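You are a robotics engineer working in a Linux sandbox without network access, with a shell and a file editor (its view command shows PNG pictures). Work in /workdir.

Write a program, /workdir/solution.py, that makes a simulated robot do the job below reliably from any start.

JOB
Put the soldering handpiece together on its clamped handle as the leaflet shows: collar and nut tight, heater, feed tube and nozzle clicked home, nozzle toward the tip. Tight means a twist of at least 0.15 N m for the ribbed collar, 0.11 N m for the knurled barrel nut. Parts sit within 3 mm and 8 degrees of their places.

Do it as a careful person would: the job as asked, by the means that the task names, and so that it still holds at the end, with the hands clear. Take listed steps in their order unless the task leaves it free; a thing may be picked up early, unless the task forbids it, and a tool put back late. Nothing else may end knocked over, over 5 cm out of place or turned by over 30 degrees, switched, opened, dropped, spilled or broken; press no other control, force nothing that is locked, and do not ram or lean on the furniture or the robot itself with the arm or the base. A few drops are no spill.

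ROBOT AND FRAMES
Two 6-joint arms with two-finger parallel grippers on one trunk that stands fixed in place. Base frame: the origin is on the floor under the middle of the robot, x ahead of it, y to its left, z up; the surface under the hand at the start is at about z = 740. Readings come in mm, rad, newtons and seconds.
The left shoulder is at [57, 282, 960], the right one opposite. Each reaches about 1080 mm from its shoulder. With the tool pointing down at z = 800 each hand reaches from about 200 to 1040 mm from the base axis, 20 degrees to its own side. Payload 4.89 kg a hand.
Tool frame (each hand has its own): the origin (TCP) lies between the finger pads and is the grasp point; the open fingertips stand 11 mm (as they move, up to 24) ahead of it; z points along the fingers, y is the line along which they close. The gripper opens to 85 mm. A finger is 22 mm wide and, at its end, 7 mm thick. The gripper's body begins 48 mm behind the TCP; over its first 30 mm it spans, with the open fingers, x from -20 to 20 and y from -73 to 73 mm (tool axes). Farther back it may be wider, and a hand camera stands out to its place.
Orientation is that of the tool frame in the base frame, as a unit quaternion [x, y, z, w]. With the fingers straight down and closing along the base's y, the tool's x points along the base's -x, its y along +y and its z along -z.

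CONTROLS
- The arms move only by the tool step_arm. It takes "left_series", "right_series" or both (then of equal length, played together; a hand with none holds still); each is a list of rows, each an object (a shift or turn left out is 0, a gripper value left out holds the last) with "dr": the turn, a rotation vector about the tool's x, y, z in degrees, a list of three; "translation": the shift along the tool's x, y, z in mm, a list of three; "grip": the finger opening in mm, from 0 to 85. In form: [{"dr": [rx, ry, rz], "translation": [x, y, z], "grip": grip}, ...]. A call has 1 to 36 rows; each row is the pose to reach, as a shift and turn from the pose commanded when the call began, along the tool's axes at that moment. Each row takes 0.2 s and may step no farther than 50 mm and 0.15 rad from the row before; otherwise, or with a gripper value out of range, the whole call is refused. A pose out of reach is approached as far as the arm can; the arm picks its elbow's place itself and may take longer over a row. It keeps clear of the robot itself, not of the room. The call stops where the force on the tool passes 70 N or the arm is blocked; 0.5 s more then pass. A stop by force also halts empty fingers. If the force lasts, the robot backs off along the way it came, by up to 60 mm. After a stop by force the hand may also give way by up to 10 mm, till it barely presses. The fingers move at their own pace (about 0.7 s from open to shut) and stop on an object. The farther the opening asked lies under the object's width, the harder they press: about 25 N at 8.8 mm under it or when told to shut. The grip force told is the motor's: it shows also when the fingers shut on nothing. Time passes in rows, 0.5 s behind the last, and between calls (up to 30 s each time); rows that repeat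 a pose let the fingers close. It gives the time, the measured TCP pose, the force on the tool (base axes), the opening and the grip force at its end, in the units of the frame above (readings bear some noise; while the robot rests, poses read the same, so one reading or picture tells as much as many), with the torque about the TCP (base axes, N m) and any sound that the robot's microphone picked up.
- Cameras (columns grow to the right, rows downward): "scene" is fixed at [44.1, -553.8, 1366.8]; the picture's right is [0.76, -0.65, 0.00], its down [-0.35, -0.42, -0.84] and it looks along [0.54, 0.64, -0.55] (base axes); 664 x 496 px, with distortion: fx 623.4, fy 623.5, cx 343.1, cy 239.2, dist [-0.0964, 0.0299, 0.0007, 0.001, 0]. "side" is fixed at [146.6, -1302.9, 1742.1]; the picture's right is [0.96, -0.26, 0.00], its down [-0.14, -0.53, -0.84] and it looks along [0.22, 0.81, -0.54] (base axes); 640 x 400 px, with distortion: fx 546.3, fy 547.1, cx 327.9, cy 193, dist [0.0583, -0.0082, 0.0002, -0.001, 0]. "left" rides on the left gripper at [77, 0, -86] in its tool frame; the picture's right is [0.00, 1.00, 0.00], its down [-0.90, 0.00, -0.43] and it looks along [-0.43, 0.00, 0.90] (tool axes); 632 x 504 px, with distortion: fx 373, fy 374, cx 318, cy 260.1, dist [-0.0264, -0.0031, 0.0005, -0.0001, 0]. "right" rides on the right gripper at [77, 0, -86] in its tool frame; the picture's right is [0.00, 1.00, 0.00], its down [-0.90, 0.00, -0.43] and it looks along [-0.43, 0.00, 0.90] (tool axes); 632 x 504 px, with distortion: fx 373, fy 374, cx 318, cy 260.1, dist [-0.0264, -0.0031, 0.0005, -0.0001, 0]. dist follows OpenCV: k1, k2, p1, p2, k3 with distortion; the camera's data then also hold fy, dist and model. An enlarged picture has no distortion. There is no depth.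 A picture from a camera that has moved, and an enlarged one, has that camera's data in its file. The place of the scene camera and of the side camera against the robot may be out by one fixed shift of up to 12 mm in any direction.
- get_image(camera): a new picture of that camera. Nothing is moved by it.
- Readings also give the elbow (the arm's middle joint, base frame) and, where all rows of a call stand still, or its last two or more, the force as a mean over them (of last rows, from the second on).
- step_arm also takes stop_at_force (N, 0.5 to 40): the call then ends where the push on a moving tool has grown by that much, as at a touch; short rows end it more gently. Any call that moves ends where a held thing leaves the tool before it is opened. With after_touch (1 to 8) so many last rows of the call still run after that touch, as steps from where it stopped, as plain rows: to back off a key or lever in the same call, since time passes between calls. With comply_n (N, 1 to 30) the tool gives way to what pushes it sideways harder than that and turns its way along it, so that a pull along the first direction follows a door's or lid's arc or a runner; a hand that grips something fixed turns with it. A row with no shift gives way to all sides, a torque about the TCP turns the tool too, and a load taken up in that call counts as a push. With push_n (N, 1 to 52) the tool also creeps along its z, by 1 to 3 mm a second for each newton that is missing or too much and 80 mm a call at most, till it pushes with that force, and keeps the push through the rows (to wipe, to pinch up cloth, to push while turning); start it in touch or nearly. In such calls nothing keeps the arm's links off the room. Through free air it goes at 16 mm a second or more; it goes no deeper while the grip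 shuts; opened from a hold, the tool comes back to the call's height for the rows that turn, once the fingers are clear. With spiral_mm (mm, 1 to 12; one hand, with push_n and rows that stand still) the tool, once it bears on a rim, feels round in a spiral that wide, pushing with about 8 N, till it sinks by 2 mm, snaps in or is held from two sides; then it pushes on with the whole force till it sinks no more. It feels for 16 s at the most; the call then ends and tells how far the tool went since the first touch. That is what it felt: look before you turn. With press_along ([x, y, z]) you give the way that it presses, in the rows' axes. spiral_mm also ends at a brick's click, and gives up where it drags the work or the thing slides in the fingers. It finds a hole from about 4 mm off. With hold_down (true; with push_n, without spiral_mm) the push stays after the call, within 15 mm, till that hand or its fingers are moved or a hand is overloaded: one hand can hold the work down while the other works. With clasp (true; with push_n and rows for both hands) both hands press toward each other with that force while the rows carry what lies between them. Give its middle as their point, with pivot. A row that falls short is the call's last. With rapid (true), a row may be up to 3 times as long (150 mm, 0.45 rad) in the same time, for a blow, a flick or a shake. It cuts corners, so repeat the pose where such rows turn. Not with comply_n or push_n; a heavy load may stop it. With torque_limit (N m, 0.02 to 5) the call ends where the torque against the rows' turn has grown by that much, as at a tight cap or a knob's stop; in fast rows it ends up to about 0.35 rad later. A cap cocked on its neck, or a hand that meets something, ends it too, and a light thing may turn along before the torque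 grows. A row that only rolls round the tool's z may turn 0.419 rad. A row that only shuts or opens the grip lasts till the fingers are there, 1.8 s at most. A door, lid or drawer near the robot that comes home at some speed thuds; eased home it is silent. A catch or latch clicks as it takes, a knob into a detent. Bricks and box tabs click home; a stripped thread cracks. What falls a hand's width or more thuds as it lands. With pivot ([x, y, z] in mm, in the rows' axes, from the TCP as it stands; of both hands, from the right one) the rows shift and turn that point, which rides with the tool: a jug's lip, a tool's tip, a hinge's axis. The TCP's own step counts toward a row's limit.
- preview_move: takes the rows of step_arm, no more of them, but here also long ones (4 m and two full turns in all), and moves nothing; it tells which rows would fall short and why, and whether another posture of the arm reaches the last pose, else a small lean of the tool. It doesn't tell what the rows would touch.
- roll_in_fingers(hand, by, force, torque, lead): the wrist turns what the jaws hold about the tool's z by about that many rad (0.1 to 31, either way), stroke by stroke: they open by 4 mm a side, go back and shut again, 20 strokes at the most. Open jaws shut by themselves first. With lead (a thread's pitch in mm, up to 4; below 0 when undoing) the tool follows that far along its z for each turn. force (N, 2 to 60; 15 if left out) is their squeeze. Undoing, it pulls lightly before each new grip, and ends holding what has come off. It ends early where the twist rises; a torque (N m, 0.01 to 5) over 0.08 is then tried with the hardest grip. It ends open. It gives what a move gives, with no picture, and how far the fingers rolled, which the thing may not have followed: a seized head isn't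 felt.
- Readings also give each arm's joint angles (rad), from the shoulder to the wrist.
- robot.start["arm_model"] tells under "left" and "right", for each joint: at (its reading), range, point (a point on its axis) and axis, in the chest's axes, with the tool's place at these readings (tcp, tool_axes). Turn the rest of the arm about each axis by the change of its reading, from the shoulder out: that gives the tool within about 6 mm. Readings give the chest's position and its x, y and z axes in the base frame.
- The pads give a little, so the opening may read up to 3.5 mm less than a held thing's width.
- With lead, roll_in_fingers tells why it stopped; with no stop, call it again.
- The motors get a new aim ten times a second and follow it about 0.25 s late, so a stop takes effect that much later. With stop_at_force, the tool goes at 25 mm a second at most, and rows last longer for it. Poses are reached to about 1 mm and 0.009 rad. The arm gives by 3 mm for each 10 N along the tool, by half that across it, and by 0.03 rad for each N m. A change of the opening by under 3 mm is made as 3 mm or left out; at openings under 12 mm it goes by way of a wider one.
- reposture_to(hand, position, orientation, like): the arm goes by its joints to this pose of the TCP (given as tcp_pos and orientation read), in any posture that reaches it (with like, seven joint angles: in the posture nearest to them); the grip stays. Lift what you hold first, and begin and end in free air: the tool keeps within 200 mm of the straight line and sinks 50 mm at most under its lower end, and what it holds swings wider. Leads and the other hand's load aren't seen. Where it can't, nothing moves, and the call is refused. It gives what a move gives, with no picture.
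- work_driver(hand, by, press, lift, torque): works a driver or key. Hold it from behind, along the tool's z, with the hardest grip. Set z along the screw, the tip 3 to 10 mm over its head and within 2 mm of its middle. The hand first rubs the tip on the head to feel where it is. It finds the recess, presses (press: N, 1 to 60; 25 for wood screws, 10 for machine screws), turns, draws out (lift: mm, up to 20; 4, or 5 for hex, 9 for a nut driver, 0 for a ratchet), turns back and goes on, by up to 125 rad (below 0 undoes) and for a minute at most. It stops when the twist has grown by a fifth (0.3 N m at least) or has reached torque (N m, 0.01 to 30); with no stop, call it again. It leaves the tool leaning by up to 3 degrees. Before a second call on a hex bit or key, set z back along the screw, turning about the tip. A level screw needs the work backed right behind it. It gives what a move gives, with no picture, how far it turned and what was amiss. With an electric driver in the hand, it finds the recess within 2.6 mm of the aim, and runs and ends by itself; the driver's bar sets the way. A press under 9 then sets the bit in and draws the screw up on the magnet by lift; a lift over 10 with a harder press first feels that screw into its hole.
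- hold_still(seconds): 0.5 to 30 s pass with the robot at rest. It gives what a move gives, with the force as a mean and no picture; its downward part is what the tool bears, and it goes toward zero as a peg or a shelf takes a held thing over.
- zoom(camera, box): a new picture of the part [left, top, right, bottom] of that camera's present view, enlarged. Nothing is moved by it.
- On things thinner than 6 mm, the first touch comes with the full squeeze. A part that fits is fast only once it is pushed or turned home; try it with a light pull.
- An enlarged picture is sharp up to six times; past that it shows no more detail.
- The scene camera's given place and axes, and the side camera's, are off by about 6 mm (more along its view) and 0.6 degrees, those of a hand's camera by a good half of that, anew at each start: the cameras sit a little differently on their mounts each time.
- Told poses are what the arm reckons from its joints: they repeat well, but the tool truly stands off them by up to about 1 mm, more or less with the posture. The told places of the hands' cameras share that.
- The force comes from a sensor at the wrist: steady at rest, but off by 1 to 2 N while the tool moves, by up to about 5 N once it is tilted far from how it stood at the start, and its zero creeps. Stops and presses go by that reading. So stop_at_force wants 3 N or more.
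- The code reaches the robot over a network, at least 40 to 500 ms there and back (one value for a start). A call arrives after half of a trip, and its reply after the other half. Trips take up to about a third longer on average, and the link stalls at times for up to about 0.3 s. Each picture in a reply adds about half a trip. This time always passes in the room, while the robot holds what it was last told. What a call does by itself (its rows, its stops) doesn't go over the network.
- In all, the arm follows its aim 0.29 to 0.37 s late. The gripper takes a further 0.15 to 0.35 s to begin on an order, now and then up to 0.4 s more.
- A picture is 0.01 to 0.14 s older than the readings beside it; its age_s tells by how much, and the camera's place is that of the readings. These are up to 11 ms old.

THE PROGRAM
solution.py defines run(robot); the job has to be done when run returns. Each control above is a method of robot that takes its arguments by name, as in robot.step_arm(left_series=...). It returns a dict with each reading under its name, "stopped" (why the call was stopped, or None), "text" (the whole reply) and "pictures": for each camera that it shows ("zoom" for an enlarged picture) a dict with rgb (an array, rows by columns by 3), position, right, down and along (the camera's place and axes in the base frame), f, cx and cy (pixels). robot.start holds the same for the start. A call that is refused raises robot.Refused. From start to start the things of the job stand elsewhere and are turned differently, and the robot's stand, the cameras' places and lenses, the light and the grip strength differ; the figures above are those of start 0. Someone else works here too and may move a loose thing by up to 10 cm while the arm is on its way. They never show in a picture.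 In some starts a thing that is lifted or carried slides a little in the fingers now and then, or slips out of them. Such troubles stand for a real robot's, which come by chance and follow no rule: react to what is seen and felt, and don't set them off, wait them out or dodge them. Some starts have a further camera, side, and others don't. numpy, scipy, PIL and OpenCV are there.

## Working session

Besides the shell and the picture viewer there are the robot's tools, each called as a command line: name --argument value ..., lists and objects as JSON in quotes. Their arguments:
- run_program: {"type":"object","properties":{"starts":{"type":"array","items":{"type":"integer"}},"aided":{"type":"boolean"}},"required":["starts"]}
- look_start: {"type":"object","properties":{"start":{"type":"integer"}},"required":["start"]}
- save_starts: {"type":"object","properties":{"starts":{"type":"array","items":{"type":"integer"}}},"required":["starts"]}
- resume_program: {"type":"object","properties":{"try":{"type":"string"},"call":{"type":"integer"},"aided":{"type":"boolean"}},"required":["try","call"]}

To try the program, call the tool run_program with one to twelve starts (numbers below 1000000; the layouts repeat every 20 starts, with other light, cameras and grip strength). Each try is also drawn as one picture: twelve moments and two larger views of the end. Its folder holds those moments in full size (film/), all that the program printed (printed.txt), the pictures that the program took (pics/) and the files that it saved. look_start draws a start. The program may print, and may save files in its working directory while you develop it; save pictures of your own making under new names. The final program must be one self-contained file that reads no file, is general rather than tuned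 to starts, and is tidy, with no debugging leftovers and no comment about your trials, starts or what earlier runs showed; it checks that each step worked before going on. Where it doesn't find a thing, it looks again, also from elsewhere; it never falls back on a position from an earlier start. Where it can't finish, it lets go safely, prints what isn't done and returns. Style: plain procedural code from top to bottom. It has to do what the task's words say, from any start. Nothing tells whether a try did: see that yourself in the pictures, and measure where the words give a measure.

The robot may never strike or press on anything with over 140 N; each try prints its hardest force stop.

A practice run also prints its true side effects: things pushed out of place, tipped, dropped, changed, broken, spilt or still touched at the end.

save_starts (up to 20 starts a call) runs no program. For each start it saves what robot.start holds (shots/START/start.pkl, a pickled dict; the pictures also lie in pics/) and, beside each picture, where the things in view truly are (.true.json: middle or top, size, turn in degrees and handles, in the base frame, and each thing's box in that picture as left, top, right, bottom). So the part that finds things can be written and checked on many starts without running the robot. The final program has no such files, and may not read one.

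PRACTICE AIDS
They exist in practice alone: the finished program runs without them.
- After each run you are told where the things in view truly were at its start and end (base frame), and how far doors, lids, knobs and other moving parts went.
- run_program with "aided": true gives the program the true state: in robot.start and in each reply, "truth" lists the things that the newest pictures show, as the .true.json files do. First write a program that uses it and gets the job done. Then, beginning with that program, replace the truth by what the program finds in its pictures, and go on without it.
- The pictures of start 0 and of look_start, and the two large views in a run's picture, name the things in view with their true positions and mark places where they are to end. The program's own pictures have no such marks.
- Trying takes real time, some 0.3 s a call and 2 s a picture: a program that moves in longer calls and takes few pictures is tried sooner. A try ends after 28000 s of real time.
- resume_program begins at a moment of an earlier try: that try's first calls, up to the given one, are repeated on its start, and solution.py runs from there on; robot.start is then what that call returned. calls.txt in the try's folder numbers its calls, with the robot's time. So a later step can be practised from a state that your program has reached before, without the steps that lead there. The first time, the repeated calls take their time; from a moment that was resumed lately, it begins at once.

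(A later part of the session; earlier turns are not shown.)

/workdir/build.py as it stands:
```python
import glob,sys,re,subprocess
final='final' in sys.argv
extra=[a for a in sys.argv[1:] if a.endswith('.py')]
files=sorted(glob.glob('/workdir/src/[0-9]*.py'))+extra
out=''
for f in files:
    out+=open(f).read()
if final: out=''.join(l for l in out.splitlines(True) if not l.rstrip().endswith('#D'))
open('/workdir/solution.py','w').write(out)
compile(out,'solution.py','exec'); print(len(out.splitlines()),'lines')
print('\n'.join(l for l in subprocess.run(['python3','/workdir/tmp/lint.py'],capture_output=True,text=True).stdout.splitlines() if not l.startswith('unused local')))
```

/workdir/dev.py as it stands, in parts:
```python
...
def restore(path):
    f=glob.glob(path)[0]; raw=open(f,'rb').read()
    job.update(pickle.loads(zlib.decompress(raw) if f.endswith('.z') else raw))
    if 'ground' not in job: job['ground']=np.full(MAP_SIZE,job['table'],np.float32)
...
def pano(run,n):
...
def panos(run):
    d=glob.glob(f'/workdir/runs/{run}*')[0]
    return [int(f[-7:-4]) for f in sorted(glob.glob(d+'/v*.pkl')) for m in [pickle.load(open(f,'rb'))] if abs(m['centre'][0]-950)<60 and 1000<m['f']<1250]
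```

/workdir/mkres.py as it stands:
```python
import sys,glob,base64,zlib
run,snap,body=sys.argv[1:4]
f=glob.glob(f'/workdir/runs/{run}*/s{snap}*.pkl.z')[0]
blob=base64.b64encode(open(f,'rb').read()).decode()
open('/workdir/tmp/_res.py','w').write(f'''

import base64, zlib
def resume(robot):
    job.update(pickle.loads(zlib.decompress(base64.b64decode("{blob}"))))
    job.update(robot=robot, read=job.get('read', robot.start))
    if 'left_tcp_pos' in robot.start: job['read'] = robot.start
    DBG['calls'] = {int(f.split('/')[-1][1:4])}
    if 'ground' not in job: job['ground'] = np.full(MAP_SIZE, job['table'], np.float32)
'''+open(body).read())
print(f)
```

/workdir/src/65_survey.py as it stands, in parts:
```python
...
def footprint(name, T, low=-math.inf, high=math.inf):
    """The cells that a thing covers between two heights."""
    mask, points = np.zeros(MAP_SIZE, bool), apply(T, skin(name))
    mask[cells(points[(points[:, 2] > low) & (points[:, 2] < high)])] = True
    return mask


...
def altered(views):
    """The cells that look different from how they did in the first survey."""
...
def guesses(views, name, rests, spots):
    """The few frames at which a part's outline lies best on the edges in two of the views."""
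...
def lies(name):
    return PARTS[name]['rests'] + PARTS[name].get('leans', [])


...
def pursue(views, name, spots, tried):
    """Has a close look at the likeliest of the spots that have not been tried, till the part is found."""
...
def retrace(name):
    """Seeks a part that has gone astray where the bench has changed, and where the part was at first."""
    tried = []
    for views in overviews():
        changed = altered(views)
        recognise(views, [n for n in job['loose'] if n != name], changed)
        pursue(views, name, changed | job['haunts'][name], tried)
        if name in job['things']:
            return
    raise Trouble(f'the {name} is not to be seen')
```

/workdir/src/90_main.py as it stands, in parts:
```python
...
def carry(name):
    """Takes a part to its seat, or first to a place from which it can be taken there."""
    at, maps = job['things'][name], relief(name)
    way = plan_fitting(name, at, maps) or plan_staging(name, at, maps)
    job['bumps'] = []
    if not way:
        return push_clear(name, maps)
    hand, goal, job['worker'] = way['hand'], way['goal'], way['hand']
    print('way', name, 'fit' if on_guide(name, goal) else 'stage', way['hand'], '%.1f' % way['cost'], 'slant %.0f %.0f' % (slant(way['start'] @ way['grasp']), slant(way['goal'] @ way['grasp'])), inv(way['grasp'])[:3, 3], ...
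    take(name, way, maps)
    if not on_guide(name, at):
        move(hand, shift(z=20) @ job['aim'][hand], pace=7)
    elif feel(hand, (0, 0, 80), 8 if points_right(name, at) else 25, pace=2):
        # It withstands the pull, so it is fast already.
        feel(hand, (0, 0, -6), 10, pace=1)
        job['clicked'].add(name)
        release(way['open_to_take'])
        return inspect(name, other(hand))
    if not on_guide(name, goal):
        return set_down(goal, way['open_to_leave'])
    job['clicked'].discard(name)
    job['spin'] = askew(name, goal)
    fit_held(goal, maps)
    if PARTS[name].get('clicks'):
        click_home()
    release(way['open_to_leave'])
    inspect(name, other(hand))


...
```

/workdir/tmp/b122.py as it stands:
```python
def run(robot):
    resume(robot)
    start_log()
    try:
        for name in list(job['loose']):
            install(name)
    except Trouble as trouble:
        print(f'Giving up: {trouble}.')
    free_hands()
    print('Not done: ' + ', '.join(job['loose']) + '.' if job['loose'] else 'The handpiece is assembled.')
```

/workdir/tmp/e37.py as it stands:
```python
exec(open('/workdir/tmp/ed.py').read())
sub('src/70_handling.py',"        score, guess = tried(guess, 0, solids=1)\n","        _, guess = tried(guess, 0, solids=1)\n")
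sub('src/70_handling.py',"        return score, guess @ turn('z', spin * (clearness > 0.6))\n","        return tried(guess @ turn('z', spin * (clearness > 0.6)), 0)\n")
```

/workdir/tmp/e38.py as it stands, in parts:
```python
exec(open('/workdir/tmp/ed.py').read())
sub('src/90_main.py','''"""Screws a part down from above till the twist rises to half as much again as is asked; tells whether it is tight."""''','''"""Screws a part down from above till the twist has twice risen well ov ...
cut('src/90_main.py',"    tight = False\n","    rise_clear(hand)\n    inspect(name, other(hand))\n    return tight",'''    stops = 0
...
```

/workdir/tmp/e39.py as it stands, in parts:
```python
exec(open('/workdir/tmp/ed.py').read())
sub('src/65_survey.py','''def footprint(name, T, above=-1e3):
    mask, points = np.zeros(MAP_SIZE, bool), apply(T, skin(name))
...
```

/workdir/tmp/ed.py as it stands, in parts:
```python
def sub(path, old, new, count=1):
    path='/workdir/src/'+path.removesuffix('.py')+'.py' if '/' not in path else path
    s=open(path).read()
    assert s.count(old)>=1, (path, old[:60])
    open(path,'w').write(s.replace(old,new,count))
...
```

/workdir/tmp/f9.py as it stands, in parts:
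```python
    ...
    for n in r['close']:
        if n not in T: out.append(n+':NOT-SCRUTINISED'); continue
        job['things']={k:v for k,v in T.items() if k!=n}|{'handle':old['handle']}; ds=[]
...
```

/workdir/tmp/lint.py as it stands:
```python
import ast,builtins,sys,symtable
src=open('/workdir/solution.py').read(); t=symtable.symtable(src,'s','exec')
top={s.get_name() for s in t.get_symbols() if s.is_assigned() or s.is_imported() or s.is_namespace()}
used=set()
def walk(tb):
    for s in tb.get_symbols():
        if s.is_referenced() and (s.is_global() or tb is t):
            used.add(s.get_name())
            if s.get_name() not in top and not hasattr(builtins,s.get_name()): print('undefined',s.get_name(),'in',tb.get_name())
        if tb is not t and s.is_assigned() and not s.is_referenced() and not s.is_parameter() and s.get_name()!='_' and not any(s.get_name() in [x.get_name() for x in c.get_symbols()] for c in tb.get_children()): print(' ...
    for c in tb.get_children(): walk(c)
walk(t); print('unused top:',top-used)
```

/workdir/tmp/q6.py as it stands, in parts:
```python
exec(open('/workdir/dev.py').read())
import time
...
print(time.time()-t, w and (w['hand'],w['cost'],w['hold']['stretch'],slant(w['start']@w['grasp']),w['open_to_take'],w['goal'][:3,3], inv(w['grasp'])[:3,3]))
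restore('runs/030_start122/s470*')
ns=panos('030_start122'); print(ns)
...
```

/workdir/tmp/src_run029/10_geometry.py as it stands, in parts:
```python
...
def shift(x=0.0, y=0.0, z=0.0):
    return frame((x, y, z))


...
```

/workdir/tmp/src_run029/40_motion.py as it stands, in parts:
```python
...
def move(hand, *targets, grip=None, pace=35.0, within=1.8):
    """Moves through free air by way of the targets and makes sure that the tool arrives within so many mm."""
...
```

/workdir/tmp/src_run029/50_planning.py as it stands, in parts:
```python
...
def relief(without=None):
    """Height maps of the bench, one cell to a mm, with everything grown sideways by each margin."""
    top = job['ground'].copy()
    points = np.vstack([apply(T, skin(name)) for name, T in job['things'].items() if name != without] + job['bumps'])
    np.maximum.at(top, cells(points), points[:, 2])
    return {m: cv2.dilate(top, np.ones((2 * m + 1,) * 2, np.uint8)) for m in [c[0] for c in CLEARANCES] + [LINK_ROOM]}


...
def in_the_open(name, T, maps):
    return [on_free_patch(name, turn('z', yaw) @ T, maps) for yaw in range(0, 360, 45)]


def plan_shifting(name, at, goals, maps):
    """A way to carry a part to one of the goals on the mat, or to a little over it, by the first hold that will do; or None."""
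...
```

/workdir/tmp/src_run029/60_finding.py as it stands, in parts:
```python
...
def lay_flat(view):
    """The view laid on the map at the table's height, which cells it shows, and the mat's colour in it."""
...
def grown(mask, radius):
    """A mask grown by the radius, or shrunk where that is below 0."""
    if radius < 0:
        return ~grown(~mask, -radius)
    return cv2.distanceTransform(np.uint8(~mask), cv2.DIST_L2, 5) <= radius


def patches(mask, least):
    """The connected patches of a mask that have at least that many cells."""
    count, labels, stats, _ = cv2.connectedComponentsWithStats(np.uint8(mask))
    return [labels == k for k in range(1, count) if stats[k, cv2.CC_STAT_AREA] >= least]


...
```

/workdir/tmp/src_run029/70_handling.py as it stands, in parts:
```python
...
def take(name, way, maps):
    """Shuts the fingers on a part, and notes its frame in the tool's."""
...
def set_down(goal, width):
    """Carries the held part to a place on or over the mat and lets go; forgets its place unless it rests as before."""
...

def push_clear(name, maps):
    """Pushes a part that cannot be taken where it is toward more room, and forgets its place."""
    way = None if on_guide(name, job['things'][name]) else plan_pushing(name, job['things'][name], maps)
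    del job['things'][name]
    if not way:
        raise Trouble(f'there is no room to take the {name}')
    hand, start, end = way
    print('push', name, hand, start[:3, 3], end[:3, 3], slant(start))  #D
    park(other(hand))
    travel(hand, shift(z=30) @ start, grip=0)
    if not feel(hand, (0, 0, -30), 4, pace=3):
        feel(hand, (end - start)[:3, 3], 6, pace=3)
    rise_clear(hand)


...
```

```bash
cd /workdir && cat > tmp/e40.py <<'EOF'
exec(open('/workdir/tmp/ed.py').read())
sub('src/65_survey.py','''        pursue(views, name, changed | job['haunts'][name], tried)
        if name in job['things']:
            return
''','''        for spots in [changed | job['haunts'][name]] + sorted(patches(changed, 300), key=np.count_nonzero, reverse=True):
            pursue(views, name, spots, tried)
            if name in job['things']:
                return
''')
sub('src/70_handling.py','''def push_clear(name, maps):''','''def make_room(name):
    """Carries a loose part that crowds this one to a free patch of the mat; tells whether there was one to carry."""
    near = grown(footprint(name, job['things'][name]), 25)
    for neighbour in job['loose']:
        at = job['things'].get(neighbour)
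        if neighbour != name and at is not None and (near & footprint(neighbour, at)).any():
            maps = relief(neighbour)
            way = plan_shifting(neighbour, at, in_the_open(neighbour, at, maps), maps)
            if way:
                print('make room', name, neighbour, way['hand'], way['goal'][:3, 3])  #D
                take(neighbour, way, maps)
                move(way['hand'], shift(z=20) @ job['aim'][way['hand']], pace=7)
                set_down(way['goal'], way['open_to_leave'])
                return True
    return False


def push_clear(name, maps):''')
sub('src/90_main.py','''        return push_clear(name, maps)
''','''        return make_room(name) or push_clear(name, maps)
''')
EOF
./py tmp/e40.py && cat > tmp/q7.py <<'EOF'
exec(open('/workdir/dev.py').read())
import time
restore('runs/030_start122/s470*')
ns=panos('030_start122')
views=[pano('030_start122',k) for k in ns[:4]]
for v in views: v.update(zip(('flat','seen','mat'),lay_flat(v)))
print(guesses(views,'tube',lies('tube'),np.zeros(MAP_SIZE,bool)))
changed=altered(views); name='tube'; tried=[]
def scrutinise(name,point): print('SCRUTINISE',point)
for spots in [changed | job['haunts'][name]] + sorted(patches(changed, 300), key=np.count_nonzero, reverse=True):
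    t=time.time(); print('patch',spots.sum(),np.argwhere(spots).mean(0)+MAP_CORNER)
    pursue(views,name,spots,tried); print('%.1fs'%(time.time()-t))
EOF
./py tmp/q7.py
```

```text
[]
patch 13760 [554.07 -35.27]
       tube [ 638.   -112.    779.87] tilt 0 0.31 [0.19 0.27 0.53 0.   0.   0.  ]
       tube [586.    28.   753.17] tilt 90 0.31 [ 0.75  0.86  1.15 -0.3  -0.   -1.81]
       tube [586.    32.   753.17] tilt 90 0.33 [ 0.57 -1.3   1.18  1.28 -0.01 -1.18]
       tube [ 638.   -110.    779.87] tilt 0 0.31 [ 0.18 -1.21  0.54  0.   -0.    0.  ]
       tube [578.    28.   779.87] tilt 0 0.27 [-0.97  0.73  0.34 -0.   -0.   -0.01]
SCRUTINISE [586.57  30.7  753.7 ]
SCRUTINISE [ 638.18 -111.21  779.87]
4.9s
patch 2496 [ 606.25 -159.42]
       tube [ 602.   -154.    745.17] tilt 90 0.27 [ 0.23 -0.79 -0.13 -0.32  0.32  0.39]
       tube [ 598.   -148.    745.17] tilt 90 0.25 [ 0.33 -0.26 -0.16 -0.85  0.49 -0.5 ]
       tube [ 608.   -150.    753.17] tilt 90 0.32 [-0.11  0.29 -0.07  1.75 -1.78 -1.33]
       tube [ 638.   -162.    779.87] tilt 0 0.21 [-0.57 -1.23 -0.62  0.    0.    0.03]
       tube [ 634.   -132.    753.17] tilt 90 0.20 [-0.13 -0.05  0.52 -2.31  0.65 -2.69]
SCRUTINISE [ 607.89 -149.71  754.2 ]
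SCRUTINISE [ 637.43 -163.23  779.87]
SCRUTINISE [ 633.87 -132.05  754.16]
2.1s
patch 2417 [402.29  79.46]
       tube [382.    60.   745.17] tilt 90 0.03 [-0.3  -0.02  0.14 -0.2  -0.77  0.77]
       tube [400.    70.   745.17] tilt 90 0.04 [-0.11  0.02 -0.64 -0.05  0.01 -0.54]
       tube [384.    56.   745.17] tilt 90 0.02 [-0.24 -0.07  0.39 -0.99 -0.27  0.65]
       tube [388.   102.   745.17] tilt 90 0.03 [-0.08  0.14  0.27  0.   -0.46  0.24]
       tube [400.    62.   745.17] tilt 90 0.03 [-0.16 -0.29 -0.27 -0.2   0.05 -0.32]
1.6s
patch 2371 [ 617.83 -225.23]
       tube [ 622.   -202.    745.17] tilt 90 0.06 [-0.59  0.08  0.01  1.24 -2.11  0.92]
       tube [ 626.   -194.    745.17] tilt 90 0.09 [-0.18  0.53  0.64 -0.85  0.23 -0.76]
       tube [ 612.   -212.    745.17] tilt 90 0.10 [-0.35  0.79  0.12 -0.89  0.51  0.68]
       tube [ 620.   -258.    745.17] tilt 90 0.10 [ 0.22 -0.38  0.83  1.53 -2.66 -0.49]
       tube [ 612.   -258.    745.17] tilt 90 0.10 [-0.62 -0.19  0.76  1.7  -2.94  0.04]
2.0s
patch 1806 [ 474.99 -167.24]
       tube [ 498.   -174.    745.17] tilt 90 0.02 [ 0.48  0.05 -0.    0.13 -0.03  0.75]
       tube [ 498.   -174.    745.17] tilt 90 0.02 [ 0.32 -0.27 -0.47 -0.1   0.03 -0.79]
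       tube [ 498.   -174.    771.87] tilt 0 0.03 [ 0.54 -0.5  -0.38  0.   -0.   -0.  ]
       tube [ 476.   -178.    745.17] tilt 90 0.01 [ 0.06 -0.14  0.02 -0.07 -0.27  0.33]
       tube [ 490.   -184.    745.17] tilt 90 0.04 [0.07 0.11 0.2  0.39 1.45 0.11]
2.6s
patch 1361 [695.37  72.48]
       tube [708.    52.   745.17] tilt 90 0.09 [ 0.08 -0.1   0.56  0.84  0.    0.06]
       tube [712.    64.   745.17] tilt 90 0.06 [ 0.15  0.11  0.45 -0.99  0.98  2.05]
       tube [708.    52.   745.17] tilt 90 0.09 [ 0.21 -0.25  0.38 -0.14  0.   -0.49]
       tube [710.    64.   745.17] tilt 90 0.04 [ 0.71  0.33 -0.29  0.24 -0.24  0.68]
       tube [710.    76.   745.17] tilt 90 0.05 [ 0.38 -0.02  0.37 -1.49 -0.86  0.08]
1.9s
patch 719 [485.78 231.83]
       tube [500.   234.   745.17] tilt 90 0.11 [-0.27  0.14 -0.08  0.64  0.18  1.76]
       tube [498.   240.   745.17] tilt 90 0.10 [ 0.02  0.43  0.07 -0.42 -0.12  1.89]
       tube [498.   236.   771.87] tilt 0 0.09 [ 0.12 -0.39 -0.4  -0.    0.   -0.  ]
       tube [492.   244.   745.17] tilt 90 0.07 [ 0.61 -0.26  0.71 -0.03  0.13  0.43]
       tube [496.   240.   771.87] tilt 0 0.05 [ 0.78  0.3   0.07 -0.    0.   -0.  ]
2.0s
patch 713 [550.64 251.75]
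       tube [556.   270.   745.17] tilt 90 0.17 [ 0.19  0.19 -0.16 -0.   -1.19 -0.07]
       tube [548.   270.   745.17] tilt 90 0.19 [ 0.01  0.38  1.01  0.   -0.66 -0.62]
       tube [544.   266.   779.87] tilt 0 0.16 [ 0.18  0.17  0.25 -0.   -0.    0.  ]
       tube [558.   266.   753.17] tilt 90 0.16 [ 0.23 -0.13 -0.88 -0.51 -1.9   0.01]
       tube [558.   250.   779.87] tilt 0 0.12 [-0.08  0.08 -0.15  0.   -0.   -0.  ]
1.8s
patch 550 [615.16 259.36]
       tube [610.   246.   779.87] tilt 0 0.23 [ 0.13 -0.1  -0.12  0.   -0.    0.  ]
       tube [608.   268.   745.17] tilt 90 0.17 [-0.24 -0.23  0.05  0.48  1.79 -0.15]
       tube [622.   244.   753.17] tilt 90 0.17 [-0.55  0.15 -0.83 -3.27  0.03 -2.19]
       tube [612.   270.   745.17] tilt 90 0.10 [-0.62 -0.35  0.54 -0.    0.12  0.51]
       tube [622.   246.   753.17] tilt 90 0.15 [-0.84 -0.01  0.31 -1.92  0.02 -1.38]
SCRUTINISE [610.13 245.9  779.87]
1.7s
patch 396 [581.65  37.75]
       tube [586.    32.   753.17] tilt 90 0.33 [ 0.57 -1.3   1.18  1.28 -0.01 -1.18]
       tube [586.    28.   753.17] tilt 90 0.31 [ 0.75  0.86  1.15 -0.3  -0.   -1.81]
       tube [578.    28.   779.87] tilt 0 0.27 [-0.97  0.73  0.34 -0.   -0.   -0.01]
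       tube [578.    30.   779.87] tilt 0 0.55 [-1.41  0.63  0.08 -0.   -0.   -0.  ]
       tube [588.    46.   753.17] tilt 90 0.23 [-0.05  0.34 -0.22  0.53  0.14  0.33]
SCRUTINISE [587.95  46.34 753.39]
2.1s
patch 307 [541.61  45.86]
       tube [540.    34.   779.87] tilt 0 0.21 [ 0.23  0.34  0.01  0.   -0.   -0.  ]
       tube [540.    36.   753.17] tilt 90 0.15 [-0.2  -0.09 -0.29  1.24  0.    0.62]
       tube [544.    40.   753.17] tilt 90 0.22 [ 0.38 -0.54  0.23 -0.09 -0.03 -1.4 ]
       tube [536.    56.   753.17] tilt 90 0.21 [ 0.33 -0.08 -0.31 -0.63 -0.36 -1.24]
       tube [546.    58.   753.17] tilt 90 0.12 [ 0.   -0.21  0.32 -0.15  0.56 -0.86]
SCRUTINISE [544.38  39.46 753.21]
SCRUTINISE [536.33  55.92 753.46]
2.9s
```

```bash
cd /workdir && python3 mkres.py 029_start122 333 tmp/b122.py; python3 build.py tmp/_res.py
```

```text
/workdir/runs/029_start122/s333_setback_tube.pkl.z
1959 lines
unused top: {'run'}
```

resume_program --try "029_start122" --call 333

```text
start 122: the program ran to its end; ended at 1652 s after 344 calls; force stops 0; side effects: none; picture: runs/031_start122/film.png
truly, at the start (base frame, mm): feed bracket middle [616.0, -229.0, 744.0], turned -106.0 degrees; brass spacer middle [487.0, 228.0, 747.0], turned 61.0 degrees; soldering tip middle [550.0, 240.0, 776.0], turned 90.0 degrees; steel barrel middle [692.0, 67.0, 765.0], turned 170.0 degrees; ceramic heater middle [610.0, 240.0, 787.0], turned -90.0 degrees; ribbed collar middle [405.0, 78.0, 753.0], turned 90.0 degrees; knurled barrel nut middle [474.0, -168.0, 747.0], turned 134.0 degrees; feed tube middle [625.0, -100.0, 780.0], turned -90.0 degrees; bent nozzle middle [616.0, -160.0, 772.0], turned 0.0 degrees; orange-banded potentiometer middle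 [529.0, -313.0, 761.0], turned -90.0 degrees; orange-sleeved lead middle [637.0, -313.0, 760.0]; leaflet middle [835.0, -2.0, 873.0], turned -96.0 degrees; blue-banded potentiometer middle [529.0, -359.0, 761.0], turned -90.0 degrees; blue-sleeved lead middle [637.0, -359.0, 760.0]; purple-banded potentiometer middle [529.0, -405.0, 761.0], turned -90.0 degrees; purple-sleeved lead middle [637.0, -405.0, 760.0]
truly, at the end (base frame, mm): feed bracket middle [560.0, 18.0, 856.0], turned -90.0 degrees; soldering tip middle [560.0, 30.0, 935.0], turned 61.0 degrees; steel barrel middle [560.0, 30.0, 917.0], turned 141.0 degrees; ribbed collar middle [560.0, 30.0, 876.0], turned 121.0 degrees; knurled barrel nut middle [560.0, 30.0, 892.0], turned -179.0 degrees; feed tube middle [560.0, 2.0, 884.0], turned 37.0 degrees; bent nozzle middle [560.0, 10.0, 932.0], turned -93.0 degrees; orange-banded potentiometer middle [529.0, -313.0, 761.0], turned -90.0 degrees; blue-banded potentiometer middle [529.0, -359.0, 761.0], turned -90.0 degrees; purple-banded potentiometer middle [529.0, -405.0, 761.0], turned -90.0 degrees; red-banded potentiometer middle [529.0, -451.0, 761.0], turned -90.0 degrees; green-banded potentiometer middle [529.0, -497.0, 761.0], turned -90.0 degrees; orange-sleeved lead middle [637.0, -313.0, 760.0]; blue-sleeved lead middle [637.0, -359.0, 760.0]; purple-sleeved lead middle [637.0, -405.0, 760.0]; red-sleeved lead middle [637.0, -450.0, 760.0]
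#429 Setback: the fingers met something beside the tube.
#677 The handpiece is assembled.
```

```bash
cd /workdir; grep -v '^       ' runs/031_start122/log.txt | cut -c1-190 | grep -v '^gauge\|^align\|^watch' | head -70
```

```text
examine tube 0.05 [ 0.51  0.02 -0.17] [ 0.01 -0.08 -0.11  0.32  0.28  0.  ] over -0.1
examine tube -0.00 [ 0.62 -0.06 -0.16] [-0.03 -0.02 -0.27  0.42  0.2  -0.  ] over -0.3
examine tube 0.05 [ 0.7  -0.06 -0.19] [-0.14  0.38  0.02  0.82  0.17  0.  ] over 13.0
examine tube -0.02 [ 0.7  -0.06 -0.15] [ 0.09 -0.24  0.03 -0.13 -0.07  0.  ] over 27.0
found nozzle 0.73 [ 626.23 -159.05  771.94] tilt 0
found tube 0.67 [ 605.83 -158.27  750.43] tilt 103
make room tube nozzle right [410.    31.   740.07]
confirm nozzle 0.78 [-0.37 -0.79  0.81]
   #413 t=1123 step_arm {'right_series': 9, 'stop_at_force': 5} [637.7, -171.6, 802.8] F [-0.2, 0.5, 1.5] w 18.0 | 
   #414 t=1126 step_arm {'right_series': 7, 'stop_at_force': 5} [634.1, -168.5, 778.1] F [-0.2, 0.1, 1.4] w 18.0 | 
   #418 t=1138 step_arm {'right_series': 6, 'stop_at_force': 3} [418.2, 38.7, 773.7] F [0.2, 0.4, 0.7] w 10.4 | 
   #419 t=1140 step_arm {'right_series': 9, 'stop_at_force': 3} [418.6, 38.8, 770.7] F [0.6, -0.1, 0.6] w 10.4 | stopped in row 7 (right hand): the force on the tool changed by as much as wa
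== snap carried_tube call 423 t 1147.4 cpu 109
way tube stage right 2.4 slant 3 10 [-17.43   0.    18.86] 24 24 over -107 spin 0
confirm tube 0.64 [0.39 0.32 0.  ]
   #427 t=1161 step_arm {'right_series': 1, 'stop_at_force': 5} [614.0, -150.5, 800.9] F [0.6, 0.0, 0.6] w 23.9 | 
   #428 t=1164 step_arm {'right_series': 7, 'stop_at_force': 5} [614.6, -149.8, 780.3] F [0.0, 0.1, 1.0] w 23.9 | stopped in row 7 (right hand): the force on the tool changed by as much as w
Setback: the fingers met something beside the tube.
== snap setback_tube call 435 t 1175.8 cpu 116
examine tube -0.03 [-0.66  0.08 -1.33] [-0.08 -0.14 -0.22  0.27 -0.08 -0.  ] over -0.2
examine tube 0.07 [-0.74  0.05 -0.94] [-0.09 -0.38 -0.26 -0.62  0.24  0.  ] over -0.3
examine tube 0.12 [-0.59  0.01 -1.  ] [-0.07 -0.26  0.76  0.62  0.26 -0.  ] over 13.8
examine tube 0.09 [-0.58  0.01 -0.96] [ 0.04  0.21  0.68  0.41  0.21 -0.  ] over 27.7
found nozzle 0.82 [409.    30.24 763.94] tilt 0
found tube 0.72 [ 605.6  -158.45  750.43] tilt 103
way tube stage right 10.2 slant 7 20 [-4.27  0.   16.89] 15 24 over -91 spin 0
confirm tube 0.63 [0.49 0.29 0.14]
   #508 t=1304 step_arm {'right_series': 1, 'stop_at_force': 5} [628.5, -136.3, 799.3] F [0.0, -0.6, 0.7] w 15.1 | 
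   #509 t=1307 step_arm {'right_series': 7, 'stop_at_force': 5} [626.9, -138.1, 774.8] F [-0.1, 0.1, 0.9] w 15.1 | 
   #513 t=1318 step_arm {'right_series': 6, 'stop_at_force': 3} [457.9, 109.6, 781.8] F [0.2, 1.0, 0.9] w 10.4 | 
   #514 t=1320 step_arm {'right_series': 4, 'stop_at_force': 3} [458.1, 109.4, 778.1] F [-0.3, 0.8, 1.3] w 10.4 | 
== snap carried_tube call 518 t 1326.5 cpu 147
examine tube 0.09 [ 0.41 -0.09 -0.16] [-0.06  0.04 -0.2   0.42  0.48 -0.  ] over -0.2
examine tube -0.00 [ 0.51  0.19 -0.09] [-0.03 -0.01 -0.24 -0.12 -0.04 -0.  ] over -0.2
examine tube 0.07 [ 0.45  0.18 -0.08] [-0.05  0.12  0.45  0.48  0.1  -0.  ] over 13.5
examine tube -0.00 [ 0.61  0.21 -0.17] [ 0.09 -0.15  0.56 -0.35 -0.12 -0.  ] over 27.6
found nozzle 0.81 [408.89  30.13 763.94] tilt 0
found tube 0.74 [425.64 110.72 745.21] tilt 90
way tube fit right 2.5 slant 20 70 [-39.58   0.    38.49] 24 21 over 0 spin 0
confirm tube 0.79 [ 2.31  0.05 -0.02]
   #585 t=1429 step_arm {'right_series': 1, 'stop_at_force': 5} [400.7, 110.7, 791.1] F [-0.6, 0.3, 0.4] w 23.6 | 
   #586 t=1432 step_arm {'right_series': 7, 'stop_at_force': 5} [409.4, 110.0, 766.9] F [-0.3, 0.3, 0.5] w 23.6 | 
   #590 t=1444 step_arm {'right_series': 10, 'stop_at_force': 5} [571.1, -16.1, 927.5] F [0.3, 3.0, 2.6] w 10.1 | 
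   #601 t=1460 step_arm {'right_series': 16, 'stop_at_force': 7} [571.5, -16.7, 902.5] F [-0.3, 2.6, 4.3] w 10.1 | stopped in row 16 (right hand): the force on the tool changed by as much as
enter tube True depth 7.5
   #602 t=1462 step_arm {'right_series': 3, 'stop_at_force': 4} [571.5, -16.7, 902.5] F [-0.4, 2.7, 4.5] w 10.1 | stopped in row 3 (right hand): the force on the tool changed by as much as w
sunk tube 0.0
   #603 t=1466 step_arm {'right_series': 19, 'stop_at_force': 25} [571.7, -16.4, 896.2] F [-1.1, 1.7, 15.4] w 10.4 | 
pressed tube -6.3 {'heater'}
   #605 t=1471 step_arm {'right_series': 10, 'stop_at_force': 3} [571.5, -17.2, 901.5] F [-0.4, 3.1, 2.6] w 10.1 | 
   #606 t=1477 step_arm {'right_series': 25, 'stop_at_force': 33} [572.3, -17.0, 892.7] F [-0.7, 2.4, 15.1] w 10.1 | 
pressed tube -9.8 {'heater'}
   #608 t=1481 step_arm {'right_series': 10, 'stop_at_force': 3} [571.3, -16.7, 897.8] F [0.0, 2.7, 2.3] w 10.1 | 
examine tube 0.67 [-0.77  0.22 -0.91] [-0.44 -0.35  1.79 -0.29  0.54 -0.  ] over 1.8
== snap carried_tube call 614 t 1488.9 cpu 173
way tube fit right 1.1 slant 10 10 [ 2.42  0.   66.16] 24 15 over 0 spin 0
   #619 t=1514 step_arm {'right_series': 16, 'stop_at_force': 5} [560.8, -11.0, 944.1] F [-0.3, 0.9, 0.9] w 23.9 | 
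   #620 t=1516 step_arm {'right_series': 7, 'stop_at_force': 5} [561.1, -6.8, 919.3] F [-0.1, 0.5, 1.3] w 23.9 | 
   #622 t=1526 step_arm {'right_series': 36, 'stop_at_force': 8} [560.6, -6.7, 991.4] F [-0.9, 0.4, 0.3] w 10.4 | 
   #623 t=1527 step_arm {'right_series': 4, 'stop_at_force': 8} [560.5, -6.7, 999.6] F [-0.1, 0.9, -0.1] w 10.4 | 
   #625 t=1534 step_arm {'right_series': 10, 'stop_at_force': 5} [553.8, -4.7, 943.5] F [-0.2, 0.3, 1.6] w 10.4 | 
   #633 t=1547 step_arm {'right_series': 16, 'stop_at_force': 7} [553.3, -4.5, 919.0] F [0.2, 0.4, 2.0] w 10.4 | stopped in row 16 (right hand): the force on the tool changed by as much as w
enter tube True depth 6.7
   #634 t=1548 step_arm {'right_series': 3, 'stop_at_force': 4} [553.2, -4.5, 919.0] F [-0.3, 0.1, 1.9] w 10.4 | stopped in row 3 (right hand): the force on the tool changed by as much as wa
sunk tube 1.4
   #635 t=1554 step_arm {'right_series': 22, 'stop_at_force': 25} [553.6, -4.2, 915.0] F [-0.8, -1.1, 13.9] w 10.4 | heard: snap
pressed tube -2.5 {'heater', 'tube'}
examine tube 0.68 [-0.42  0.02 -1.05] [-0.04 -0.4   0.24 -0.24  0.19  0.  ] over 0.2
== snap carried_tube call 642 t 1563.2 cpu 184
== snap done_tube call 642 t 1563.2 cpu 184
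```

View /workdir/runs/031_start122/film.png

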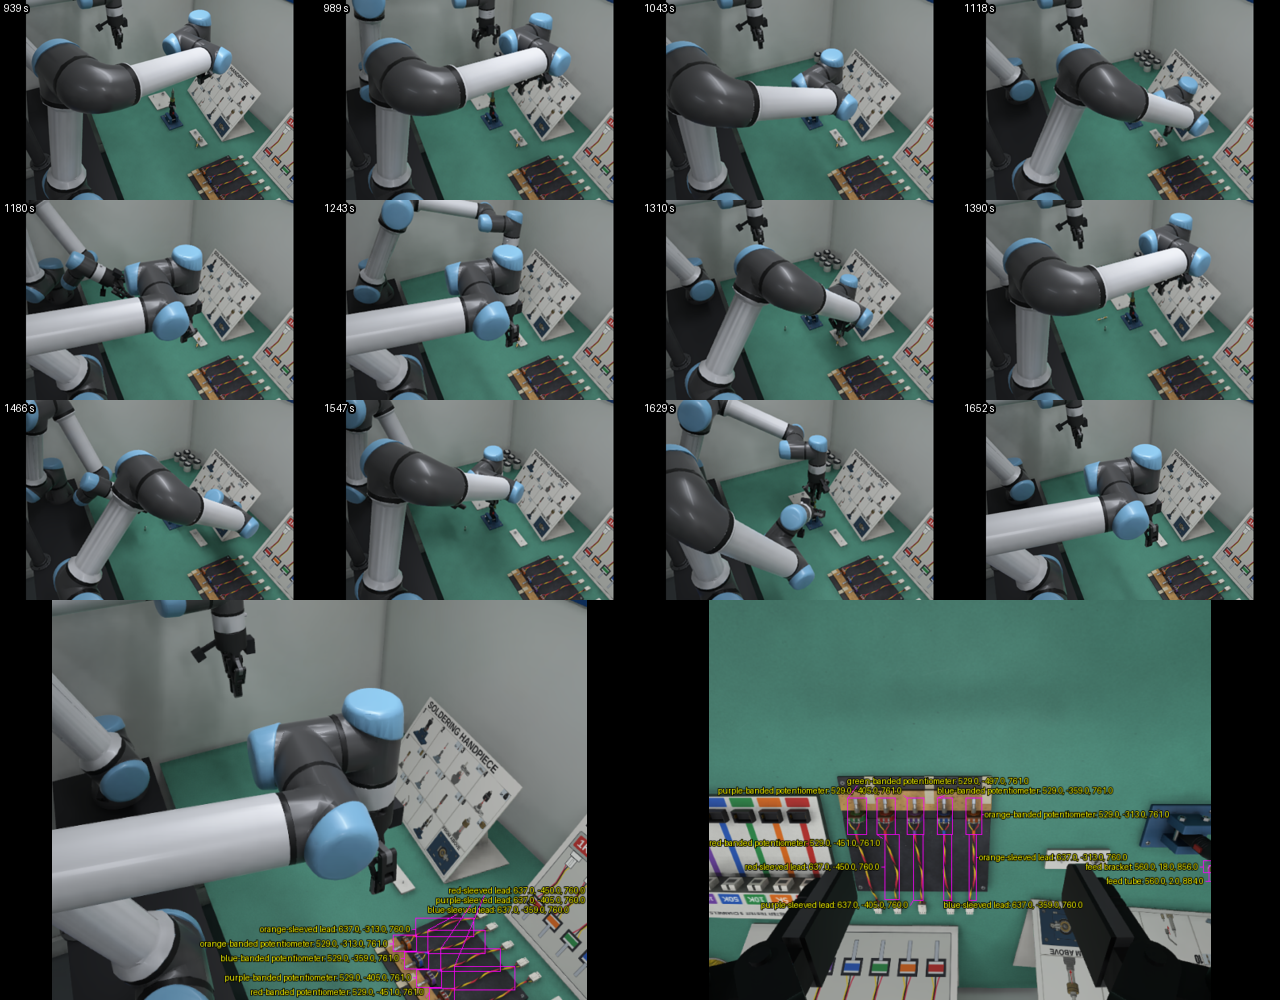

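```bash
cd /workdir && grep -h '^cal ' runs/02[1-9]_*/log.txt | awk '{print $2}' | sort -n | awk '{a[NR]=$1} END{print NR, a[1],a[2],a[3],a[5],a[10],a[int(NR/10)],a[int(NR/2)]}'; grep -h '^handle ' runs/02[1-9]_*/log.txt | awk '{print $2}' | sort -n | head -3; grep -h 'Traceback' runs/02[1-9]_*/printed.txt | wc -l; grep -h '^Setback\|^Giving' runs/02[4-9]_*/log.txt | sed 's/the \(heater\|bracket\|collar\|spacer\|tip\|barrel\|nut\|tube\|nozzle\)/the X/' | cut -c1-110 | sort | uniq -c | sort -rn; python3 build.py final; cat tmp/lint.py | head -40; cat build.py
```

```text
588 0.66 0.68 0.69 0.69 0.71 0.74 0.8
0.6088368
0.62609464
0.62694865
0
      5 Setback: the X slipped out of the fingers.
      4 Setback: the X is not to be seen.
      4 Setback before feed bracket [477.0, -17.0, 744.0] 0 106.0
      3 Setback after feed bracket [477.0, -17.0, 744.0] 0 106.0
      2 Setback: the X is no longer where it was.
      2 Setback before ribbed collar [633.0, -17.0, 753.0] 110 -8.0
      2 Setback after feed tube [470.0, -195.0, 745.0] 90 -90.0
      1 Setback: the X lies a little elsewhere than planned.
      1 Setback: the X does not enter.
      1 Setback touch 766.1106336825588 [-0.3, 0.2, 0.4]
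      1 Setback touch 765.8106336825589 [-0.4, 0.1, 0.9]
      1 Setback touch 765.7106336825589 [-1.5, 1.4, 3.2]
      1 Setback touch 765.6106336825588 [-0.8, 1.6, 3.7]
      1 Setback touch 750.5106336825589 [0.0, 0.0, 1.0]
      1 Setback touch 750.2106336825589 [-1.0, 0.2, 4.9]
      1 Setback touch 750.2106336825589 [-0.2, -0.4, 0.9]
      1 Setback touch 750.1106336825588 [-0.6, -0.2, 3.3]
      1 Setback touch 748.1106336825588 [0.3, 0.3, 1.5]
      1 Setback touch 748.1106336825588 [0.1, 0.7, 1.0]
      1 Setback touch 748.0106336825589 [-1.7, -0.8, 6.1]
      1 Setback touch 748.0106336825589 [-0.5, 0.3, 2.8]
      1 Setback touch 746.7106336825589 [-1.1, -0.8, 5.3]
      1 Setback touch 746.5106336825589 [-0.4, 0.6, 1.9]
      1 Setback touch 746.0106336825589 [-0.9, 0.3, 4.7]
      1 Setback touch 745.5106336825589 [-0.2, 0.0, 0.2]
      1 Setback plan tube True
      1 Setback plan nozzle True
      1 Setback end 761.0106336825589
      1 Setback end 751.8106336825589
      1 Setback end 750.1106336825588
      1 Setback end 746.0106336825589
      1 Setback end 744.0106336825589
      1 Setback end 743.9106336825589
      1 Setback end 741.4106336825589
      1 Setback end 740.3106336825589
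      1 Setback drawn None [1.1, 0.4, 2.8]
      1 Setback drawn None [1.0, -0.5, 2.1]
      1 Setback drawn None [1.0, -0.1, 2.7]
      1 Setback drawn None [0.3, 0.2, 0.2]
      1 Setback drawn None [0.2, 0.5, 0.0]
      1 Setback drawn None [-0.5, 0.2, -0.1]
      1 Setback drawn None [-0.3, -0.1, 1.6]
      1 Setback drawn None [-0.3, -0.1, 0.2]
      1 Setback drawn False [0.6, 0.1, -0.2]
      1 Setback drawn False [0.3, -0.4, -0.1]
      1 Setback drawn False [0.2, 0.1, -0.2]
      1 Setback drawn False [0.1, -0.5, -0.2]
      1 Setback drawn False [0.0, 0.3, 0.3]
      1 Setback drawn False [0.0, 0.2, 0.0]
      1 Setback drawn False [-0.8, -0.3, -0.1]
      1 Setback drawn False [-0.4, 0.3, 0.2]
      1 Setback before tube [ 573.99 -115.73  744.59] 89.92707297993704
      1 Setback before ribbed collar [638.0, -14.0, 752.0] 109 16.0
      1 Setback before ribbed collar [631.0, -16.0, 752.0] 99 13.0
      1 Setback before nozzle [ 707.97 -198.99  744.51] 90.23842166664319
      1 Setback before nozzle [ 695.92 -155.14  744.63] 91.79639970048946
      1 Setback before feed tube [470.0, -200.0, 745.0] 90 -90.0
      1 Setback before feed tube [470.0, -195.0, 745.0] 90 -90.0
      1 Setback before feed tube [470.0, -190.0, 745.0] 90 89.0
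      1 Setback before feed tube [469.0, -199.0, 745.0] 90 -91.0
      1 Setback before collar [633.9  -17.63 752.17] 110.10096819319726
      1 Setback before bracket [480.16 -27.92 743.36] 0.00041564310744857845
      1 Setback before bent nozzle [445.0, -76.0, 744.0] 101 -68.0
      1 Setback before bent nozzle [445.0, -118.0, 744.0] 101 -78.0
      1 Setback before bent nozzle [445.0, -117.0, 744.0] 90 -77.0
      1 Setback before bent nozzle [444.0, -104.0, 744.0] 90 74.0
      1 Setback after tube [ 547.85 -157.72  744.56] 89.98992362215789
      1 Setback after ribbed collar [638.0, -14.0, 752.0] 109 16.0
      1 Setback after ribbed collar [633.0, -18.0, 752.0] 109 -8.0
      1 Setback after ribbed collar [631.0, -16.0, 752.0] 99 13.0
      1 Setback after ribbed collar [629.0, -22.0, 752.0] 109 -80.0
      1 Setback after nozzle [ 708.01 -198.85  744.5 ] 90.29656205949647
      1 Setback after nozzle [ 703.06 -161.87  744.48] 90.41732449746667
      1 Setback after feed tube [470.0, -190.0, 745.0] 90 89.0
      1 Setback after feed tube [469.0, -190.0, 745.0] 90 90.0
      1 Setback after feed bracket [476.0, -17.0, 744.0] 0 106.0
      1 Setback after collar [658.33   2.15 752.17] 110.0917958048081
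      1 Setback after bracket [450.76 -81.9  743.36] 0.0001886607950227358
      1 Setback after bent nozzle [445.0, -76.0, 744.0] 101 -68.0
      1 Setback after bent nozzle [445.0, -118.0, 744.0] 101 -78.0
      1 Setback after bent nozzle [445.0, -117.0, 744.0] 90 -78.0
      1 Setback after bent nozzle [431.0, -97.0, 744.0] 90 9.0
      1 Giving up: the X could not be fitted.
1879 lines
unused top: {'run'}
import ast,builtins,sys,symtable
src=open('/workdir/solution.py').read(); t=symtable.symtable(src,'s','exec')
top={s.get_name() for s in t.get_symbols() if s.is_assigned() or s.is_imported() or s.is_namespace()}
used=set()
def walk(tb):
    for s in tb.get_symbols():
        if s.is_referenced() and (s.is_global() or tb is t):
            used.add(s.get_name())
            if s.get_name() not in top and not hasattr(builtins,s.get_name()): print('undefined',s.get_name(),'in',tb.get_name())
        if tb is not t and s.is_assigned() and not s.is_referenced() and not s.is_parameter() and s.get_name()!='_' and not any(s.get_name() in [x.get_name() for x in c.get_symbols()] for c in tb.get_children()): print('unused local',s.get_name(),'in',tb.get_name())
    for c in tb.get_children(): walk(c)
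walk(t); print('unused top:',top-used)
import glob,sys,re,subprocess
final='final' in sys.argv
extra=[a for a in sys.argv[1:] if a.endswith('.py')]
files=sorted(glob.glob('/workdir/src/[0-9]*.py'))+extra
out=''
for f in files:
    out+=open(f).read()
if final: out=''.join(l for l in out.splitlines(True) if not l.rstrip().endswith('#D'))
open('/workdir/solution.py','w').write(out)
compile(out,'solution.py','exec'); print(len(out.splitlines()),'lines')
print('\n'.join(l for l in subprocess.run(['python3','/workdir/tmp/lint.py'],capture_output=True,text=True).stdout.splitlines() if not l.startswith('unused local')))
```

```bash
cd /workdir && python3 tmp/lint.py; grep -n "'hand'\]\|\['n'\]\|print(\|#D\|pickle\|open(" solution.py | cut -c1-170; awk '{ if (length($0)>130) n++ } END {print n" lines over 130"}' solution.py; awk '{print length($0)}' solution.py | sort -n | tail -3; grep -n '#' solution.py | grep -v '# ----' | cut -c1-170; sed -n 1,16p solution.py; python3 -m pyflakes solution.py 2>&1 | head
```

```text
unused local ticks in surface
unused local s in contour
unused local q in excerpt
unused local goal in plan_fitting
unused local lift in genexpr
unused local labels in patches
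unused local stats in patches
unused local y in find_handle
unused local score in calibrate
unused local maps in look_round
unused local azimuth in look_round
unused local score in guesses
unused local beside in take
unused local spot in gauge
unused local H in tighten
unused top: {'run'}
571:    wrist = (apply(T, (0, 0, -arm['hand'])) - arm['base'])[:2]
773:    wrist = apply(T, (0, 0, -arm['hand']))
934:def in_the_open(name, T, maps):
956:        good = in_the_open(name, turn('y', 65), maps)
963:            onward = [(plan_fitting(name, goal, maps), goal) for goal in in_the_open(name, T, maps)]
967:    return way or plan_shifting(name, at, [T for T in in_the_open(name, rests[0], maps) if plan_shifting(name, T, good, maps)], maps)
1140:def footprint(name, T, low=-math.inf, high=math.inf):
1150:    first, second = (footprint(name, T, high=top) for name, T in parts)
1156:    return np.any([np.zeros(MAP_SIZE, bool)] + [footprint(name, T) for name, T in job['things'].items() if name in job['loose']], axis=0)
1178:    clamp = grown(footprint('handle', job['things']['handle']), 1)
1195:    jaws = grown(footprint('handle', job['things']['handle'], low=job['table'] + 12), 3)
1366:        job['haunts'] = {name: grown(footprint(name, job['things'][name]), 4) if name in job['things'] else spots for name in PARTS}
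1407:    hand, grasp, hold, width = way['hand'], way['grasp'], way['hold'], way['hold']['width']
1463:    near = grown(footprint(name, job['things'][name]), 25)
1466:        if neighbour != name and at is not None and (near & footprint(neighbour, at)).any():
1468:            way = plan_shifting(neighbour, at, in_the_open(neighbour, at, maps), maps)
1471:                move(way['hand'], shift(z=20) @ job['aim'][way['hand']], pace=7)
1752:            print(f'Setback: {trouble}.')
1764:    hand, goal, job['worker'] = way['hand'], way['goal'], way['hand']
1825:            print(f'Setback: {trouble}.')
1846:            print(f'Setback: {trouble}.')
1877:        print(f'Giving up: {trouble}.')
1879:    print('Not done: ' + ', '.join(job['loose']) + '.' if job['loose'] else 'The handpiece is assembled.')
8 lines over 130
137
141
151
171:# Parts have their origin at the middle of their lower end, z up as they sit on the handle.
172:# The handle's origin is on the table, with the lugs toward -y.
175:# A part that clicks begins to resist less than this far over its seat.
206:# From close by the spout's bright end shows best how the nozzle is turned, so there it counts several times.
220:# seat: the part's place on the handle; holds: where the fingers may take it, the first for fitting it;
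221:# mouths: what it passes on its way down, where, and how closely in line; thread: how far over its seat it
222:# comes to rest before it is screwed down; rests and leans: how it may stand or lie when loose, as (tilt, spin).
256:# The gripper goes the last stretch to a grasp, and the first from it, along its fingers.
721:# Room kept round the gripper, extra opening of the fingers, and what it costs to make do with that.
951:        # It is gripped anew best on the feed tube, however it is turned there.
955:        # Stood on its eye with a lean, it falls right side up.
958:    # The rests that are most like the way the part lies come first.
1187:    # Wide things count as 40 mm high; from a wide pale one, as a leaflet, a steep slope rises away from the robot.
1429:    # The pads centre the part between them and square it up.
1510:        # How a keyed part is turned shows best along the way it points.
1639:                # It hangs lower in the fingers than it did.
1681:            # The click itself draws the part on, which may end the first push early.
1769:        # It withstands the pull, so it is fast already.
1798:    # Where the fingers keep slipping before the stop, a smaller margin has to do.
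"""Assembles the soldering handpiece on its clamped handle."""
import functools
import itertools
import math

import cv2
import numpy as np
from scipy import fft
from scipy.optimize import least_squares
from scipy.spatial.transform import Rotation


# ---------------------------------------------------------------- frames

def frame(p=(0, 0, 0), R=None):
    T = np.eye(4)
python3.13: No module named pyflakes
```

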